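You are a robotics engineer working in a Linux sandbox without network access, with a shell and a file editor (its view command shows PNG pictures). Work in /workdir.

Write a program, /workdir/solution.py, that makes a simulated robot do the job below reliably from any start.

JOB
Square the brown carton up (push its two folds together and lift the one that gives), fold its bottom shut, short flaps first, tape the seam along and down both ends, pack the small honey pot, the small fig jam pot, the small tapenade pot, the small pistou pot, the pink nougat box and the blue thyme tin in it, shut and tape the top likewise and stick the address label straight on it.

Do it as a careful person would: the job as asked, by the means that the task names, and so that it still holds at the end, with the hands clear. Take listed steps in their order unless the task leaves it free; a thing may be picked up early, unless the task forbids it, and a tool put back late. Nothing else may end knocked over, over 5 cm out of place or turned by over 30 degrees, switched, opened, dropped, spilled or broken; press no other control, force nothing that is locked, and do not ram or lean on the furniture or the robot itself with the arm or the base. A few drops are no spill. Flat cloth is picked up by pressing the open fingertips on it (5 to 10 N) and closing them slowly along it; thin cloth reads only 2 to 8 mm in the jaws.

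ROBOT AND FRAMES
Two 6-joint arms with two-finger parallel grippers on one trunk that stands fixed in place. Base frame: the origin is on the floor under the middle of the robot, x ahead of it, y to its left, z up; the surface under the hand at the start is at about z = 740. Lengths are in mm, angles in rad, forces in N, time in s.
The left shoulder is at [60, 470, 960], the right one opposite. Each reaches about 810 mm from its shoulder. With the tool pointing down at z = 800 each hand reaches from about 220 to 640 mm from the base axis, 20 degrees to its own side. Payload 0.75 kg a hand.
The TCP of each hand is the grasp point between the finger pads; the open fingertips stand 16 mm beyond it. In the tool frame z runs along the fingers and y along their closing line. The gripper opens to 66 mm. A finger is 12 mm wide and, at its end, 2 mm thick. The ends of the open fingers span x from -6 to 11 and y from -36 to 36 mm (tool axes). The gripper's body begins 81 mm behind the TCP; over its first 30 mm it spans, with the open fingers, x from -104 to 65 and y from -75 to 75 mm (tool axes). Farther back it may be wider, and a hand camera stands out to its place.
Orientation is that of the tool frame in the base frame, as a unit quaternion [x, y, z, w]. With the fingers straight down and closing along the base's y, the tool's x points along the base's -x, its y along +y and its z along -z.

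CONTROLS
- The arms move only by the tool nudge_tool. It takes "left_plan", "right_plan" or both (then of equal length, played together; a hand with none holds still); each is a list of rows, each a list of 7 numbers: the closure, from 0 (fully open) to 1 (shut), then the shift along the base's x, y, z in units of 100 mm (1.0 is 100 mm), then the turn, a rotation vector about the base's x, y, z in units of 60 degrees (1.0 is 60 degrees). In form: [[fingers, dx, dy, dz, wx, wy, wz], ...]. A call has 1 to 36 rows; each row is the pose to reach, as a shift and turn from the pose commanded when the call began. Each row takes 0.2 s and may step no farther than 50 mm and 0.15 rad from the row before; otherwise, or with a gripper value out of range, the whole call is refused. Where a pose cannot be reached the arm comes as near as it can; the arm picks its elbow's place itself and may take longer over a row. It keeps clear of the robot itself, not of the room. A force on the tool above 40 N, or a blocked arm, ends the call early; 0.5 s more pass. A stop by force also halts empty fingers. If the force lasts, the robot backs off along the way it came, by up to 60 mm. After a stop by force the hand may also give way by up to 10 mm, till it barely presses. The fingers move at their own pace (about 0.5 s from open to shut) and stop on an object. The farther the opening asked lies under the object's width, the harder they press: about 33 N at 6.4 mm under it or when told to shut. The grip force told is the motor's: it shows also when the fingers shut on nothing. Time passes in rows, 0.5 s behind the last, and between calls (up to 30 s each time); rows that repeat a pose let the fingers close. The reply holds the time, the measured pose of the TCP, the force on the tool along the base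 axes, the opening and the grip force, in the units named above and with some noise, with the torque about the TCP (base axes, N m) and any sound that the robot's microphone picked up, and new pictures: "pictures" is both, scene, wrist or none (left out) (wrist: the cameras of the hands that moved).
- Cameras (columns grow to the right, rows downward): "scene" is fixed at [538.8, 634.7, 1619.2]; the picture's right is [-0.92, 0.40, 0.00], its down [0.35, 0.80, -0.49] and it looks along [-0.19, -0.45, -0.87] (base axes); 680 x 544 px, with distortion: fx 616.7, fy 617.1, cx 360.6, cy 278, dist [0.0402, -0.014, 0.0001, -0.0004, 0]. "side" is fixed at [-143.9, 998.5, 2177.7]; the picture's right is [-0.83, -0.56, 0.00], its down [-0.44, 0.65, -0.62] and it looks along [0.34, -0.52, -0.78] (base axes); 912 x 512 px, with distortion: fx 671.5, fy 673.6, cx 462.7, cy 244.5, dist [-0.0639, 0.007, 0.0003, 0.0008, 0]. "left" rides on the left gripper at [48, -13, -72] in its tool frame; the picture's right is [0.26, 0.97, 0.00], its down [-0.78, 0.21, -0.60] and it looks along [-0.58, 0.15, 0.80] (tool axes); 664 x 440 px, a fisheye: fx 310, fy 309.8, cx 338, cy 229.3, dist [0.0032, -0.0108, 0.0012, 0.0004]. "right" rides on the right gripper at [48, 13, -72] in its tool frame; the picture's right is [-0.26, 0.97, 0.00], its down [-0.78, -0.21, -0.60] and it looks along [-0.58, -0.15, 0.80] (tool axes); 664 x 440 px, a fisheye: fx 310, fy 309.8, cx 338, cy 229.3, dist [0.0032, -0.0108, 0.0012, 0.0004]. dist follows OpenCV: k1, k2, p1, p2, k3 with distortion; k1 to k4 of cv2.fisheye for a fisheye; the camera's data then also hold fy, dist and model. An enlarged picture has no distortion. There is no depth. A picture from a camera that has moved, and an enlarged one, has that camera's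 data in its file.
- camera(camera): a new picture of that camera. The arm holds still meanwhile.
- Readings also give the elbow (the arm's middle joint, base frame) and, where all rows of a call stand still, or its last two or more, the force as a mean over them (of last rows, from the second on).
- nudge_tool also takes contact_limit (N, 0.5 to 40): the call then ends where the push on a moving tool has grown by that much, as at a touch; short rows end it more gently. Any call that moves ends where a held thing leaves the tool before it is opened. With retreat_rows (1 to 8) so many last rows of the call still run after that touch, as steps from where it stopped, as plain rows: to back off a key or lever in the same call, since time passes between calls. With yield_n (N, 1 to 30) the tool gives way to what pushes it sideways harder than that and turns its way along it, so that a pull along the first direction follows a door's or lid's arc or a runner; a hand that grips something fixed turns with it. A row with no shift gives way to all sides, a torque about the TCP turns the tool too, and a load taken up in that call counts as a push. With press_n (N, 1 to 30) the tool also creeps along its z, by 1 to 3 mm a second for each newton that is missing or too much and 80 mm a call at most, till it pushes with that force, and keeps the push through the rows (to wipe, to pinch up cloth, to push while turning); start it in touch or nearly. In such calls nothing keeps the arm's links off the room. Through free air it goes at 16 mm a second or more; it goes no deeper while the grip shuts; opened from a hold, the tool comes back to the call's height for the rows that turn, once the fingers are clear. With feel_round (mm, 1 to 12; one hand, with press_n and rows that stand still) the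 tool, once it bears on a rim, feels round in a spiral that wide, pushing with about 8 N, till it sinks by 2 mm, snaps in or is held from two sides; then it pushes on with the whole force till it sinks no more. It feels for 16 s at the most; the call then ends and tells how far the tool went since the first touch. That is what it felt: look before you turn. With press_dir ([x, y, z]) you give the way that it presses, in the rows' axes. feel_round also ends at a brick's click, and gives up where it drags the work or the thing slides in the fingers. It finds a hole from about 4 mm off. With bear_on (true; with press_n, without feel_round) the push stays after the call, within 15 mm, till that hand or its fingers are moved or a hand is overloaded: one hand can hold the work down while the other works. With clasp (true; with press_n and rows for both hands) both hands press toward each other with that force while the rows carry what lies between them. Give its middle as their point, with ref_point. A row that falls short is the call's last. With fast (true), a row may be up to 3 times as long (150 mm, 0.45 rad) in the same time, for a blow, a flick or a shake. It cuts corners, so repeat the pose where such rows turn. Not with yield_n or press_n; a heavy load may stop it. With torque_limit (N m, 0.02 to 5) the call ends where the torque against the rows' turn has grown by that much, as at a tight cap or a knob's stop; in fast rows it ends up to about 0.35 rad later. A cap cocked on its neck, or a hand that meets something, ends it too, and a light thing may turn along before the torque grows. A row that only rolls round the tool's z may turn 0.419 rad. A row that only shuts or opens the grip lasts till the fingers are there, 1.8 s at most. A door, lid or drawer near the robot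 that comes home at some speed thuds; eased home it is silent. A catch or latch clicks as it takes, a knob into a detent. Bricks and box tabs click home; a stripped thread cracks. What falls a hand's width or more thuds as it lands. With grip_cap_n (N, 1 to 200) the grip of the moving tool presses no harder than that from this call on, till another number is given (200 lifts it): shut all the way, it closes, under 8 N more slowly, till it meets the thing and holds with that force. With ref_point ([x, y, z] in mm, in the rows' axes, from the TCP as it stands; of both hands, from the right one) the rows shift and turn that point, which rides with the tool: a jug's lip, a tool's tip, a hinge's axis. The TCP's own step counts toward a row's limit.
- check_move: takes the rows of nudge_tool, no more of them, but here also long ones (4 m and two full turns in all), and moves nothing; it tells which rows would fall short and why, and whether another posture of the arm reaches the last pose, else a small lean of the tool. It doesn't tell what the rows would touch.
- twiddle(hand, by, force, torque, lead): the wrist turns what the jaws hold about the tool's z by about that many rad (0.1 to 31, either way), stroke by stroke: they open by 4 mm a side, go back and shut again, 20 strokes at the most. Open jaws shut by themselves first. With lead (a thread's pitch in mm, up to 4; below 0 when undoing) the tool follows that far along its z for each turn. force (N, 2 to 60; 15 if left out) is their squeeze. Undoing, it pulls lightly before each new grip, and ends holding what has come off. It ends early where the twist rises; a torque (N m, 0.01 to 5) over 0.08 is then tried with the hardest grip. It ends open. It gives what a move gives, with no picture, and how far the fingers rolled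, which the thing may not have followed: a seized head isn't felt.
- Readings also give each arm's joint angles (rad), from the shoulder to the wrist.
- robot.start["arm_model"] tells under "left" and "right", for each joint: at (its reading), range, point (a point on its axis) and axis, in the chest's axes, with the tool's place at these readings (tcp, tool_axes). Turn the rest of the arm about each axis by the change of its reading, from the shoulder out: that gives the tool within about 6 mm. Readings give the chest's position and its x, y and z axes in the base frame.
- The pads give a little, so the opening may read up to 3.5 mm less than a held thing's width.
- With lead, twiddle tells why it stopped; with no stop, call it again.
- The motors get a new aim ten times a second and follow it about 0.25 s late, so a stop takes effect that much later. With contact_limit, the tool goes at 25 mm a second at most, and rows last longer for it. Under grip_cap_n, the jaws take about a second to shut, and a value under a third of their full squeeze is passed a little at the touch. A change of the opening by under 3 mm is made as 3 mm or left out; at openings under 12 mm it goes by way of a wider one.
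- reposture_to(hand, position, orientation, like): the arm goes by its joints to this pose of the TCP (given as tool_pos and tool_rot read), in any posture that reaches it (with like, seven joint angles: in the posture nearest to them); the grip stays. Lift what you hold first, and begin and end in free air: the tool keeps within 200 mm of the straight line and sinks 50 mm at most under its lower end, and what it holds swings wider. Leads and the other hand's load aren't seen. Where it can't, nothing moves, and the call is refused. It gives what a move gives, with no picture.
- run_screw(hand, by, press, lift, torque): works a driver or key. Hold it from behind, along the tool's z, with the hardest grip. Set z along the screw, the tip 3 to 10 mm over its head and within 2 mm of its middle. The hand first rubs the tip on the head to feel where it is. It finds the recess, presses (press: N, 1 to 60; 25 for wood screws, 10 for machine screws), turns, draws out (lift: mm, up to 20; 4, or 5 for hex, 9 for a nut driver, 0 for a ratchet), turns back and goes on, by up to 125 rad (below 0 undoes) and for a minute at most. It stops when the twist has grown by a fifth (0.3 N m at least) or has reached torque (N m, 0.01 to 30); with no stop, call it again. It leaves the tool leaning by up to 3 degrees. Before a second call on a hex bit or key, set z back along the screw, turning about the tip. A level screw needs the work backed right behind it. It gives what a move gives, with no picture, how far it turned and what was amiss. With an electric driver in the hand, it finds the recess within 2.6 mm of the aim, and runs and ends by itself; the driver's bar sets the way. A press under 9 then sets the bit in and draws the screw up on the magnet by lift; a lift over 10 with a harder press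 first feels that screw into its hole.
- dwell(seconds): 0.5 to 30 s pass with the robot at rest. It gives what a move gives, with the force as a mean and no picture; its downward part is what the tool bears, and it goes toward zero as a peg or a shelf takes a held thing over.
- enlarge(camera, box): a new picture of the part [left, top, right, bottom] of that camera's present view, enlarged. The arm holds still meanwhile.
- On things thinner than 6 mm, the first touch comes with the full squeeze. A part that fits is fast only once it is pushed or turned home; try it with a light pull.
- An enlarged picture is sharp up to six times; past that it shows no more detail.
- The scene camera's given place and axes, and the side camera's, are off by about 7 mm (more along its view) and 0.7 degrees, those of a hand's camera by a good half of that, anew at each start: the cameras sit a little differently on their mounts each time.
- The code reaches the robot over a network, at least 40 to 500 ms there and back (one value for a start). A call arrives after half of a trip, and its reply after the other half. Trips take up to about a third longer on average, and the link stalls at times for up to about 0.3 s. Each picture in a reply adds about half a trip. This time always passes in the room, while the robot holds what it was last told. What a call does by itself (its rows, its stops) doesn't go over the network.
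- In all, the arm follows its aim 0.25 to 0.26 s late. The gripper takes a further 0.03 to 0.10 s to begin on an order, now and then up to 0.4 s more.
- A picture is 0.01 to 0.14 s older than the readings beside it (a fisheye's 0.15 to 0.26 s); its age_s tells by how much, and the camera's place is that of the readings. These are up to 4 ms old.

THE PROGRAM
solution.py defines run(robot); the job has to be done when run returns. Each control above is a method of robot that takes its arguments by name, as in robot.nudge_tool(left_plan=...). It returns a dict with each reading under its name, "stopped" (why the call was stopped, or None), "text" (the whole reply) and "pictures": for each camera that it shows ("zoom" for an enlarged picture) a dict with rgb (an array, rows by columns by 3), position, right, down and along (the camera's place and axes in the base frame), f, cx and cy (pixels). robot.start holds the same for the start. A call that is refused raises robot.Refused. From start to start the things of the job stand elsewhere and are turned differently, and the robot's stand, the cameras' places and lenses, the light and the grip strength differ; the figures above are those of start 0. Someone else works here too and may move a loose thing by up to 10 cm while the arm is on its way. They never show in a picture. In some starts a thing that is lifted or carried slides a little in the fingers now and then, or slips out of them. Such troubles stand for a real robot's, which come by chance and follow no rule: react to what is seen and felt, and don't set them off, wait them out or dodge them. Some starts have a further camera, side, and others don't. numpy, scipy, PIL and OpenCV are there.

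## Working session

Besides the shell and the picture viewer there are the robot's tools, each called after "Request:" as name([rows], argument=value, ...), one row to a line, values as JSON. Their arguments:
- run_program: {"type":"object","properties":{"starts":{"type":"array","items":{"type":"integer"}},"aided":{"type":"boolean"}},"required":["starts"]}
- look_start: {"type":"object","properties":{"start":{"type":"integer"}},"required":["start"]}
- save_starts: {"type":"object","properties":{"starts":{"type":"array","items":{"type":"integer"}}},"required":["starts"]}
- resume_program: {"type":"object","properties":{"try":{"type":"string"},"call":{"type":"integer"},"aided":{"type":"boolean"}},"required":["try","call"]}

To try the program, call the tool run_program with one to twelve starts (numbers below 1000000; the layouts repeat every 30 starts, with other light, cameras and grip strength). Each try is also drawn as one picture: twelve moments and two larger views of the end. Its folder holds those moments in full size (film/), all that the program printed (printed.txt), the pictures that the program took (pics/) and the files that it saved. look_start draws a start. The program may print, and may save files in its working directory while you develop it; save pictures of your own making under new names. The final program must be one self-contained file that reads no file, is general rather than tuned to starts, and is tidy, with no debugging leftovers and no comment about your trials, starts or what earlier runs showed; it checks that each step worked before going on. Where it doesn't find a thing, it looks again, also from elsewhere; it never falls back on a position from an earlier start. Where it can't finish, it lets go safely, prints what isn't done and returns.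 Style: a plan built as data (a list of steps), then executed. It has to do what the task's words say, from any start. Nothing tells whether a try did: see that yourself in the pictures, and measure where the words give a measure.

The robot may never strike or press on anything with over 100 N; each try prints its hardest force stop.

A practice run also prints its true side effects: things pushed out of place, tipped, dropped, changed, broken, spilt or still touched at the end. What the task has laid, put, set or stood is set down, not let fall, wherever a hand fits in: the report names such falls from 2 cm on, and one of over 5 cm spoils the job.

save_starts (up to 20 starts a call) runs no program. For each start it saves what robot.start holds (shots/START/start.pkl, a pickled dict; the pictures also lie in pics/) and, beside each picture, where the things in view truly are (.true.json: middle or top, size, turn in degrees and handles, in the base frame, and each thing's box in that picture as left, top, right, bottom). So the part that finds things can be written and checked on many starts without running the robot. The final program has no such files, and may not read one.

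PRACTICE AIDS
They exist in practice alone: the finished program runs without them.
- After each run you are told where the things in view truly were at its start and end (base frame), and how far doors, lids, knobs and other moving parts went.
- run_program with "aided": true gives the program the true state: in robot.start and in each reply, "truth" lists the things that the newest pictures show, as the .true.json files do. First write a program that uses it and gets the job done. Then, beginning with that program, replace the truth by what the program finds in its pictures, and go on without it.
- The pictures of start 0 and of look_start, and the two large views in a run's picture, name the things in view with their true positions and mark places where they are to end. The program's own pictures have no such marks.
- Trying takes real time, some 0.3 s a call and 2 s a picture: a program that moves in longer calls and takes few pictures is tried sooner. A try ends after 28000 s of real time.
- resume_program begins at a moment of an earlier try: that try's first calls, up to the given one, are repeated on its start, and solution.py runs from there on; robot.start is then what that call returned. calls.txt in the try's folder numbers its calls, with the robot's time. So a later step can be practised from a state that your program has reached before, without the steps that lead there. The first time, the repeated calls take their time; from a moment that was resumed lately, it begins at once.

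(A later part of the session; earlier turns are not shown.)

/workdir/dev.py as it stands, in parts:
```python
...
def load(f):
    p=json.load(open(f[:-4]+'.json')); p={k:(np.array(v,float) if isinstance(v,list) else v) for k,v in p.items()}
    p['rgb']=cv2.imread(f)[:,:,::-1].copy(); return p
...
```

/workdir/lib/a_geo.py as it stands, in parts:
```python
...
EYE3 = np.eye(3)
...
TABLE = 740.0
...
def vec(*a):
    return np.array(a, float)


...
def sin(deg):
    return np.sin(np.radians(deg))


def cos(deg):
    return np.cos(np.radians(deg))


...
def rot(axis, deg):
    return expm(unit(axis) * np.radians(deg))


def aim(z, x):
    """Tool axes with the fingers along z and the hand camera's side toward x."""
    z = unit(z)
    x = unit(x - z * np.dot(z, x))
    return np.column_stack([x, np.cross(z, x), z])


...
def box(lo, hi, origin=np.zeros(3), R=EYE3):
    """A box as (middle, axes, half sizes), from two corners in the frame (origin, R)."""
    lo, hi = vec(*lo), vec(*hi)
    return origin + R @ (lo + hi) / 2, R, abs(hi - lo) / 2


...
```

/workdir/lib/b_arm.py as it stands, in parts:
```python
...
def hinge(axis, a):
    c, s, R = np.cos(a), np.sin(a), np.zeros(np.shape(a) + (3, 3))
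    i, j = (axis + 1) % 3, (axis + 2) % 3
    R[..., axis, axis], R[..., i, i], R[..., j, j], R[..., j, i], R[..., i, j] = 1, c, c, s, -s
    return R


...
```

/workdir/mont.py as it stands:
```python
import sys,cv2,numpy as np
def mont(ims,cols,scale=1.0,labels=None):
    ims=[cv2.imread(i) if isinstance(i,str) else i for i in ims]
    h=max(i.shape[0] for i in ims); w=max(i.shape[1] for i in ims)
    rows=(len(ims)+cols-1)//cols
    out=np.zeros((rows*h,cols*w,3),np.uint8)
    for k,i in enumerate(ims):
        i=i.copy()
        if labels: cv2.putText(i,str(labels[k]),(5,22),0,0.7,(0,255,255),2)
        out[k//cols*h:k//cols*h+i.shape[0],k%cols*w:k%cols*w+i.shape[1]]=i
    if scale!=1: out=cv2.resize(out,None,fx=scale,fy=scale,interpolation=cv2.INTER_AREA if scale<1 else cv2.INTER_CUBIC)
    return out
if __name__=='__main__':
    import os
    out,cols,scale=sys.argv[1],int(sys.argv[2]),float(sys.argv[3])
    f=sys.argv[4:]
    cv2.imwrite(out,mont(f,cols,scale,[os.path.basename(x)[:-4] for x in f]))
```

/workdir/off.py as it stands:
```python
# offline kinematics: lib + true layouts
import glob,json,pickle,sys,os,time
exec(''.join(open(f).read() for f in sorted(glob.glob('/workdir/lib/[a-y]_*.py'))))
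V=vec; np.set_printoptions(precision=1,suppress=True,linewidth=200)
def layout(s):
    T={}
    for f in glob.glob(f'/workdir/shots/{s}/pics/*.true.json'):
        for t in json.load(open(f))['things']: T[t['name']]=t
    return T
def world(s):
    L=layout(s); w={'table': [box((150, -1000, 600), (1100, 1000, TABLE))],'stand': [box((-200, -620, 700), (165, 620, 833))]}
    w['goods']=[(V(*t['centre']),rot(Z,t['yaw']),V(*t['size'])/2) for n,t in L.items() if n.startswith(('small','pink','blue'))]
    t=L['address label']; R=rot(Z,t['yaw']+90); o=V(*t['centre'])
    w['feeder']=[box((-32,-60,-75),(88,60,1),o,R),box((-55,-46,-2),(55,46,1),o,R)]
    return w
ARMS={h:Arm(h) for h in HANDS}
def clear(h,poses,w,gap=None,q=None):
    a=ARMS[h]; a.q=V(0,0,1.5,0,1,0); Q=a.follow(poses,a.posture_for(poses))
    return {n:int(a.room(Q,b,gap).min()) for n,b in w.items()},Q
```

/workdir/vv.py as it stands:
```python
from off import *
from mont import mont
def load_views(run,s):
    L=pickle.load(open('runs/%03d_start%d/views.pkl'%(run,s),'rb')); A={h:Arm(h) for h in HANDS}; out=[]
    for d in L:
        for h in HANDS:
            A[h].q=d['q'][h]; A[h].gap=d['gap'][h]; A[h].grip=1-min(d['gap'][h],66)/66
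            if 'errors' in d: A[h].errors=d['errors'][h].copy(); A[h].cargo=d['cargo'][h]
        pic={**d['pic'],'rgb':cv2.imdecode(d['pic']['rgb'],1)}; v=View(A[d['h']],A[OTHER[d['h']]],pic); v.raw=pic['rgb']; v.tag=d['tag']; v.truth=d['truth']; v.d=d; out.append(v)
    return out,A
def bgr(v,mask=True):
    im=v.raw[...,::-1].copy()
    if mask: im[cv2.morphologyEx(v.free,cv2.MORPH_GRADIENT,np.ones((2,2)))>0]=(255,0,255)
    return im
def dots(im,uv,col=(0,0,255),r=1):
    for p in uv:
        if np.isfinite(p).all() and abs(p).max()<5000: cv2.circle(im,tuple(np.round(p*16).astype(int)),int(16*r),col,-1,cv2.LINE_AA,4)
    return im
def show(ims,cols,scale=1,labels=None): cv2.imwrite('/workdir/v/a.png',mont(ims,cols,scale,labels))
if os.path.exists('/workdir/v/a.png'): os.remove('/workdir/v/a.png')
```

```bash
cd /workdir && cat exp/e10.py | head -30; grep -l -i "drag" exp/*.py
python3 - <<'E'
exec(open('off.py').read())
for s in range(30):
    L=layout(s); S=pickle.load(open(f'shots/{s}/start.pkl','rb'))
    G=np.array([t['centre'][:2] for n,t in L.items() if n.startswith(('small','pink','blue'))]); k=L['brown carton']; l=L['address label']; g=L.get('red tape gun',{}); f=L.get('carton leaflet',{})
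    print(s,k['centre'][:2],k['yaw'],'lab',l['centre'][:2],l['yaw'],'gun',g.get('centre',[0,0])[:2],g.get('yaw'),'goods',len(G),G.min(0).astype(int),G.max(0).astype(int),'leaf',f.get('centre',[0,0])[:2],f.get('yaw'),V(*S['left_tool_pos']).astype(int),V(*S['right_tool_pos']).astype(int))
print(L.keys())
E
```

```text
def run(robot):
    g=Rig(robot); rng=np.random.default_rng(1); L=[]
    print({h:g.pose(h)[0] for h in SIDES})
    for base in ({'left':(V(380,220,850),rot(X,-20)@DOWN),'right':(V(380,-130,850),rot(X,20)@DOWN)},{'left':(V(330,260,1000),rot(Y,-30)@DOWN),'right':(V(420,-200,1000),rot(Y,-50)@DOWN)}):
        for h in SIDES:
            p,R=base[h]; r=g.call('reposture_to',hand=h,position=p.tolist(),orientation=Rot.from_matrix(R).as_quat().tolist(),like=g.last[h+'_joint angles']); g.cmd[h]=base[h]
        def rec(k): L.append(dict(k=k,t=g.last['clock'],**{h:dict(cmd=g.cmd[h],pose=g.pose(h),q=g.q(h),F=g.force(h)) for h in SIDES}))
        rec('rep')
        for i in range(40):
            a=[2,5,12,25][i%4]
            w={h:(g.cmd[h][0]*.7+base[h][0]*.3+rng.normal(size=3)*a*.6,expm(rng.normal(size=3)*a*.004)@base[h][1]) if a>5 else (g.cmd[h][0]+rng.normal(size=3)*a,expm(rng.normal(size=3)*a*.002)@g.cmd[h][1]) for h in SIDES}
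            g.move(**w,step=[5,10,40][i%3],quiet=True); rec('move')
            if i%8==3:
                g.call('dwell',seconds=.5); rec('dwell'); g.call('dwell',seconds=3); rec('dwell')
    pickle.dump(L,open('log.pkl','wb'))
0 [409.0, 116.0] -98.0 lab [486.0, -254.0] -89.0 gun [0, 0] None goods 6 [369 307] [554 449] leaf [0, 0] None [ 291  348 1035] [284  30 960]
1 [405.0, 110.0] -94.0 lab [487.0, -258.0] -93.0 gun [0, 0] None goods 6 [377 321] [563 472] leaf [0, 0] None [ 322  430 1004] [350  -1 959]
2 [457.0, 126.0] -86.0 lab [564.0, -255.0] -95.0 gun [0, 0] None goods 6 [467 310] [613 495] leaf [0, 0] None [ 387  382 1003] [350  -9 959]
3 [440.0, 125.0] -90.0 lab [492.0, -265.0] -90.0 gun [0, 0] None goods 6 [304 326] [395 492] leaf [0, 0] None [ 339  449 1016] [350  11 959]
4 [483.0, 119.0] -99.0 lab [521.0, -252.0] -97.0 gun [0, 0] None goods 6 [326 309] [502 489] leaf [0, 0] None [362 449 995] [285  18 960]
5 [437.0, 124.0] -67.0 lab [542.0, -265.0] -90.0 gun [0, 0] None goods 6 [359 359] [541 488] leaf [0, 0] None [ 321  480 1030] [285  24 984]
6 [490.0, 125.0] -90.0 lab [542.0, -265.0] -90.0 gun [0, 0] None goods 6 [360 342] [545 508] leaf [0, 0] None [ 336  460 1041] [284  35 959]
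7 [390.0, 75.0] -90.0 lab [442.0, -315.0] -90.0 gun [0, 0] None goods 6 [335 314] [503 408] leaf [0, 0] None [ 355  454 1063] [350   1 959]
8 [490.0, 125.0] -90.0 lab [542.0, -265.0] -90.0 gun [0, 0] None goods 6 [386 388] [560 496] leaf [0, 0] None [ 335  451 1086] [284  34 985]
9 [367.0, 104.0] -80.0 lab [470.0, -263.0] -91.0 gun [0, 0] None goods 6 [253 293] [431 413] leaf [0, 0] None [ 281  380 1061] [350   3 959]
10 [381.0, 119.0] -99.0 lab [440.0, -253.0] -88.0 gun [0, 0] None goods 6 [280 321] [466 470] leaf [0, 0] None [365 404 988] [283  41 959]
11 [445.0, 127.0] -85.0 lab [552.0, -251.0] -88.0 gun [0, 0] None goods 6 [406 363] [586 539] leaf [0, 0] None [ 306  393 1071] [280  51 959]
12 [407.0, 124.0] -80.0 lab [446.0, -258.0] -87.0 gun [0, 0] None goods 6 [304 356] [489 498] leaf [0, 0] None [ 308  432 1012] [281  50 959]
13 [440.0, 125.0] -90.0 lab [492.0, -265.0] -90.0 gun [0, 0] None goods 6 [306 312] [432 492] leaf [0, 0] None [ 340  399 1063] [350   0 959]
14 [440.0, 125.0] -90.0 lab [492.0, -265.0] -90.0 gun [0, 0] None goods 6 [389 308] [553 398] leaf [0, 0] None [ 376  423 1001] [285  17 960]
15 [433.0, 112.0] -98.0 lab [492.0, -265.0] -90.0 gun [0, 0] None goods 6 [373 350] [550 466] leaf [0, 0] None [387 442 990] [281  49 959]
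16 [357.0, 73.0] -86.0 lab [431.0, -306.0] -84.0 gun [0, 0] None goods 6 [335 290] [461 471] leaf [0, 0] None [369 424 987] [350   3 960]
17 [451.0, 89.0] -99.0 lab [573.0, -302.0] -86.0 gun [0, 0] None goods 6 [348 287] [516 383] leaf [0, 0] None [ 342  394 1074] [349  17 959]
18 [434.0, 68.0] -80.0 lab [457.0, -307.0] -86.0 gun [0, 0] None goods 6 [346 293] [531 454] leaf [0, 0] None [ 384  416 1050] [350   3 960]
19 [421.0, 94.0] -81.0 lab [498.0, -314.0] -90.0 gun [0, 0] None goods 6 [415 315] [524 489] leaf [0, 0] None [ 295  389 1067] [284  33 960]
20 [397.0, 91.0] -82.0 lab [519.0, -304.0] -85.0 gun [0, 0] None goods 6 [378 279] [548 381] leaf [0, 0] None [ 395  373 1000] [348 -37 960]
21 [431.0, 132.0] -97.0 lab [482.0, -257.0] -91.0 gun [0, 0] None goods 6 [354 324] [534 448] leaf [0, 0] None [ 365  427 1064] [284  33 959]
22 [451.0, 119.0] -99.0 lab [518.0, -257.0] -91.0 gun [0, 0] None goods 6 [367 327] [547 504] leaf [0, 0] None [ 329  472 1048] [284  34 960]
23 [440.0, 125.0] -90.0 lab [492.0, -265.0] -90.0 gun [0, 0] None goods 6 [349 286] [445 454] leaf [0, 0] None [ 288  392 1059] [ 287    3 1039]
24 [403.0, 68.0] -86.0 lab [451.0, -292.0] -103.0 gun [0, 0] None goods 6 [294 296] [474 420] leaf [0, 0] None [ 304  397 1040] [350 -18 982]
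25 [408.0, 107.0] -75.0 lab [509.0, -304.0] -92.0 gun [0, 0] None goods 6 [357 314] [448 479] leaf [0, 0] None [ 391  419 1089] [283  38 960]
26 [391.0, 127.0] -91.0 lab [487.0, -255.0] -88.0 gun [0, 0] None goods 6 [403 313] [577 495] leaf [0, 0] None [ 368  397 1009] [285  23 959]
27 [398.0, 152.0] -67.0 lab [492.0, -265.0] -90.0 gun [0, 0] None goods 6 [408 389] [589 517] leaf [0, 0] None [ 415  436 1055] [281  51 959]
28 [350.0, 33.0] -63.0 lab [467.0, -308.0] -83.0 gun [0, 0] None goods 6 [339 289] [497 475] leaf [0, 0] None [ 354  359 1062] [350 -14 960]
29 [394.0, 66.0] -84.0 lab [517.0, -300.0] -92.0 gun [0, 0] None goods 6 [355 298] [518 483] leaf [0, 0] None [ 293  371 1067] [ 287  -10 1002]
dict_keys(['brown carton', 'small honey pot', 'brown carton inside', 'small fig jam pot', 'small tapenade pot', 'small pistou pot', 'pink nougat box', 'blue thyme tin', 'address label', 'brown carton left bottom flap', 'brown carton front bottom flap', 'brown carton back bottom flap', 'brown carton right bottom flap', 'brown carton left wall', 'brown carton back wall', 'brown carton right wall'])
```

```bash
cd /workdir && ls runs/062_start3/pics | head -12; head -8 runs/062_start3/calls.txt | cut -c1-150; du -sh runs; df -h . | tail -1; nproc; grep -l "150)" exp/e*.py | head; python3 - <<'E'
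exec(open('vv.py').read())
for s in (3,6,9,15,18,28):
    Vs,A=load_views(62,s); T={}
    for v in Vs: T.update(v.truth)
    print(s,[(n,T[n]['centre'],T[n].get('yaw'),T[n].get('size')) for n in T if 'carton' not in n and not n.startswith(('small','pink','blue')) or 'leaf' in n])
E
sed -n 1,25p exp/e8.py | cut -c1-200
```

```text
000_left.json
000_left.png
000_right.json
000_right.png
000_scene.json
000_scene.png
000_side.json
000_side.png
003_right.json
003_right.png
008_right.json
008_right.png
1 2.1 s reposture_to
2 3.4 s dwell
3 3.8 s camera
4 6.5 s reposture_to
5 8.6 s reposture_to
6 10.0 s dwell
7 10.3 s camera
8 12.2 s reposture_to
666M	runs
/dev/vda        252G  2.3G   79G   3% /
2
exp/e11.py
exp/e17.py
exp/e34.py
3 [('address label', [492.0, -265.0, 815.0], -90.0, [92.0, 110.0, 0.0]), ('preserves board', [349.0, 409.0, 744.0], -179.0, [180.0, 250.0, 8.0]), ('label feeder', [520.0, -265.0, 777.0], -90.0, [120.0, 118.0, 75.0]), ('red tape gun', [440.0, -400.0, 769.0], 0.0, [307.0, 125.0, 58.0])]
6 [('address label', [542.0, -265.0, 815.0], -90.0, [92.0, 110.0, 0.0]), ('preserves board', [452.0, 425.0, 744.0], -55.0, [180.0, 250.0, 8.0]), ('label feeder', [570.0, -265.0, 777.0], -90.0, [120.0, 118.0, 75.0]), ('red tape gun', [490.0, -400.0, 769.0], 0.0, [307.0, 125.0, 58.0])]
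9 [('address label', [470.0, -263.0, 815.0], -91.0, [92.0, 110.0, 0.0]), ('preserves board', [342.0, 353.0, 744.0], -78.0, [180.0, 250.0, 8.0]), ('label feeder', [498.0, -264.0, 777.0], -91.0, [120.0, 118.0, 75.0]), ('red tape gun', [387.0, -407.0, 769.0], -3.0, [307.0, 125.0, 58.0])]
15 [('address label', [492.0, -265.0, 815.0], -90.0, [92.0, 110.0, 0.0]), ('preserves board', [461.0, 408.0, 744.0], 100.0, [180.0, 250.0, 8.0]), ('label feeder', [520.0, -265.0, 777.0], -90.0, [120.0, 118.0, 75.0]), ('red tape gun', [467.0, -403.0, 769.0], 1.0, [307.0, 125.0, 58.0])]
18 [('address label', [457.0, -307.0, 815.0], -86.0, [92.0, 110.0, 0.0]), ('preserves board', [438.0, 373.0, 744.0], 122.0, [180.0, 250.0, 8.0]), ('label feeder', [485.0, -305.0, 777.0], -86.0, [120.0, 118.0, 75.0]), ('red tape gun', [413.0, -459.0, 769.0], 4.0, [307.0, 125.0, 58.0])]
28 [('address label', [467.0, -308.0, 815.0], -83.0, [92.0, 110.0, 0.0]), ('preserves board', [418.0, 382.0, 744.0], 150.0, [180.0, 250.0, 8.0]), ('label feeder', [495.0, -304.0, 777.0], -83.0, [120.0, 118.0, 75.0]), ('red tape gun', [369.0, -455.0, 769.0], -1.0, [307.0, 125.0, 58.0])]
def run(robot):
    g=Rig2(robot,state=STATE); c=V(389,121,740); Q=np.eye(3)
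    g.aim['right']=(g.aim['right'][0]+5.8*Z,g.aim['right'][1])
    W=lambda y,z: c+Q@V(0,y,z)
    A=Q@rot(X,-14)@DOWN; B=Q@rot(X,16)@DOWN
    def P(k=33): print('  tips',g.tp('left',k)-c,g.force('left'),g.tp('right',-33)-c,g.force('right')); g.state(None)
    g.go(left=tip(W(113,1),A,33),right=tip(W(-303,10),B,-33),step=5); g.cam('scene')
    for d in (4,22):
        g.go(left=tip(W(105-d,4),A,33),right=tip(W(-295+d,11),B,-33),step=3,hold=2)
    C=lambda a,d: W(-105-190*np.cos(np.radians(a))+d,3.5+190*np.sin(np.radians(a)))
    g.go(right=tip(C(7,22),B,-33),step=4,hold=3); P()
    A=rot(X,-25)@DOWN
    g.go(left=tip(W(87,3),A,33),right=tip(C(12,20),rot(X,25)@DOWN,-33),step=4,turn=.03,hold=3); P()
    B=rot(X,45)@DOWN
    g.go(left=tip(W(97,3),A,33),right=tip(C(18,10),B,-33),step=4,turn=.04,hold=3); P()
    g.go(left=tip(W(115,8),A,33),step=4); P(); g.shot('scene',W(-90,40),300)
    g.go(left=tip(W(115,40),A,33),step=10); g.go(left=(*tip(W(115,40),A),1)); g.go(left=tip(W(115,1),A),step=10); g.go(left=tip(W(100,1),A),step=5); P(0)
    for a in (30,45,60):
        g.go(right=tip(C(a,8),B,-33),step=8); P(0)
    g.shot('scene',W(-90,40),300)
    c=c-70*Y; A=rot(X,-45)@DOWN
    g.go(left=tip(W(100,3),A),right=tip(C(65,5),B,-33),step=8,turn=.04); P(0)
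    for a in (75,90,96):
        g.go(right=tip(C(a,0)-8*Z,B,-33),step=8); P(0)
    g.go(right=tip(C(90,-70)-8*Z,B,-33),step=8); P(0); g.call('dwell',seconds=5); g.state()
```

```bash
cd /workdir && mkdir -p old && cp -r lib old/lib062 && cat > lib/d_things.py <<'E'

# ---------------------------------------------------------------- the things

LONG, WIDE, FLAP, CARD = 105.0, 95.0, 96.0, 3.5  # half the inner length and width, flap length, thickness of the card
RIM, SHORT_RIM = 45.5, 42.0  # creases of the long and the short flaps, from the walls' middle
FLAPS = ('far', 'near', 'left', 'right')
LYING = rot(Y, -90) @ rot(Z, 90)  # on its left wall, with its bottom toward the robot
DOWN = aim(-Z, -X)


class Carton:
    """The carton at rest on the table. Its x runs along the seam and its z to the end that is worked on, whose flaps
    are bent in by the angles upper; those of the other end are open or shut. Skew is its angle out of square."""

    def __init__(self, place, axes, upper=(0, 0, 0, 0), lower=0, skew=0):
        self.axes, self.flaps, self.lower, self.skew = axes, dict(zip(FLAPS, upper)), lower, skew
        self.middle = np.zeros(3)
        self.middle = vec(*place[:2], TABLE - min(c[2] - abs(A[2]) @ half for c, A, half in self.boxes()))

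    def but(self, place=None, axes=None, skew=None, **flaps):
        return Carton(self.middle if place is None else place, self.axes if axes is None else axes,
                      {**self.flaps, **flaps}.values(), self.lower, self.skew if skew is None else skew)

    def at(self, *p):
        return self.middle + self.axes @ vec(*p)

    def wall(self, name):
        """A wall's middle, its axes (level, upward, outward) and its half sizes."""
        lean, s = vec(sin(self.skew), cos(self.skew), 0), 1 if name in ('far', 'left') else -1
        middle, out, half = (LONG * X, vec(lean[1], -lean[0], 0), (WIDE, SHORT_RIM)) if name in FLAPS[:2] else (WIDE * lean, Y, (LONG, RIM))
        axes = np.array([vec(-out[1], out[0], 0) * s, Z, out * s]).T
        return self.at(*s * (middle + out * CARD / 2)), self.axes @ axes, vec(*half, CARD / 2)

    def flap(self, name, angle=None, end=1):
        """The middle of a flap's crease and its axes: along the crease, along the flap, outward."""
        middle, axes, half = self.wall(name)
        axes = axes * [end, end, 1]
        return middle + axes[:, 1] * half[1], axes @ hinge(0, -np.radians(self.flaps[name] if angle is None else angle))

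    def boxes(self):
        parts = [self.wall(name) for name in FLAPS]
        for name, (_, _, half) in zip(FLAPS, parts[:4]):
            for crease, axes in (self.flap(name), self.flap(name, self.lower, -1)):
                parts.append((crease + axes[:, 1] * FLAP / 2, axes, vec(half[0] - 3, FLAP / 2, CARD / 2)))
        return parts


def frame(place, z=TABLE):
    """Origin and axes of a level thing at a place (x, y, heading)."""
    return vec(place[0], place[1], z), rot(Z, place[2])


def flat_boxes(place):
    """The flat carton; its place is that of the wall that lies on the table between y = -105 and 105."""
    return [box((-142, -295, 0), (142, 105, 14), *frame(place))]


# The label's place is its middle, with its free end toward -x.
LABEL_TOP, LABEL_HALF = TABLE + 75, (55, 46)


def feeder_boxes(place):
    return [box((-31, -60, -75), (87, 60, 0), *frame(place, LABEL_TOP)), box((-55, -46, -2), (55, 46, 0), *frame(place, LABEL_TOP))]


# The gun's frame: origin in the roller's middle, x from the handle to the roller, y to the blade's side, z up as it lies.
GUN_LEVEL, GUN_HOLD = TABLE + 29, vec(-198, 33.5, -5)
GUN_GRIP = aim(-cos(20) * Z - sin(20) * X, -X)
GUN_BOXES = [box((-162, 3, -25), (-52, 113, 29)), box((-295, 21, -16), (-167, 46, 16)), box((-178, 10, -29), (-60, 66, -26)),
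             box((-60, -8, -29), (12, 27, 25))]
RING = np.array([[cos(a), sin(a), 0] for a in range(0, 360, 10)])
GUN_RIM = np.vstack([RING * 55 + vec(-107, 58, z) for z in (-25, 25)] + [RING * 12 + z * Z for z in (-27, 25)]
                    + [[(-178, 74, -29), (-178, 18, -29), (-10, -4, -29), (-12, 25.5, 25), (-12, 25.5, -27)]]
                    + [[(-295, y, z) for y in (21, 46) for z in (-16, 16)]])


def gun_boxes(place):
    origin, axes = frame(place, GUN_LEVEL)
    return [(origin + axes @ middle, axes, half) for middle, _, half in GUN_BOXES]


POT = vec(49, 49, 42)
GOODS = {'honey pot': POT, 'fig jam pot': POT, 'tapenade pot': POT, 'pistou pot': POT,
         'nougat box': vec(70, 40, 28), 'thyme tin': vec(62, 45, 34)}
BOARD = TABLE + 8


def good_box(name, place, foot=BOARD):
    half = GOODS[name] * (.45 if GOODS[name] is POT else .5)
    return box((-half[0], -half[1], 0), (half[0], half[1], GOODS[name][2]), *frame(place, foot))
E
python3 - <<'E'
exec(open('off.py').read())
k=Carton((400,0),LYING,skew=88)
for b in k.boxes()[:4]: print(b[0],b[1][:,2])
print(Carton((400,0),EYE3).middle,Carton((400,0),EYE3,lower=90).middle,Carton((400,0),LYING).middle, k.flap('left',30,-1), np.linalg.det(k.flap('left',30,-1)[1]))
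k=Carton((0,0),EYE3); print([ (n,k.flap(n,30)[1].T.round(2).tolist()) for n in FLAPS])
import timeit; print(timeit.timeit(lambda:k.but(far=3),number=100)/100)
E
```

```text
[400.  105.1 748.6] [0. 0. 1.]
[ 400.  -105.1  745.1] [-0. -0. -1.]
[400.   94.9 741.8] [-0.  0. -1.]
[400.  -94.9 751.9] [ 0. -0.  1.]
[400.    0.  881.5] [400.    0.  787.2] [400.    0.  838.5] (array([445.5,  94.9, 741.8]), array([[ 0. ,  0.9,  0.5],
       [ 1. , -0. ,  0. ],
       [ 0. ,  0.5, -0.9]])) 1.0000000000000002
[('far', [[0.0, 1.0, 0.0], [-0.5, 0.0, 0.87], [0.87, 0.0, 0.5]]), ('near', [[0.0, -1.0, 0.0], [0.5, 0.0, 0.87], [-0.87, 0.0, 0.5]]), ('left', [[-1.0, 0.0, 0.0], [0.0, -0.5, 0.87], [0.0, 0.87, 0.5]]), ('right', [[1.0, 0.0, 0.0], [0.0, 0.5, 0.87], [0.0, -0.87, 0.5]])]
0.00030298441997729243
```

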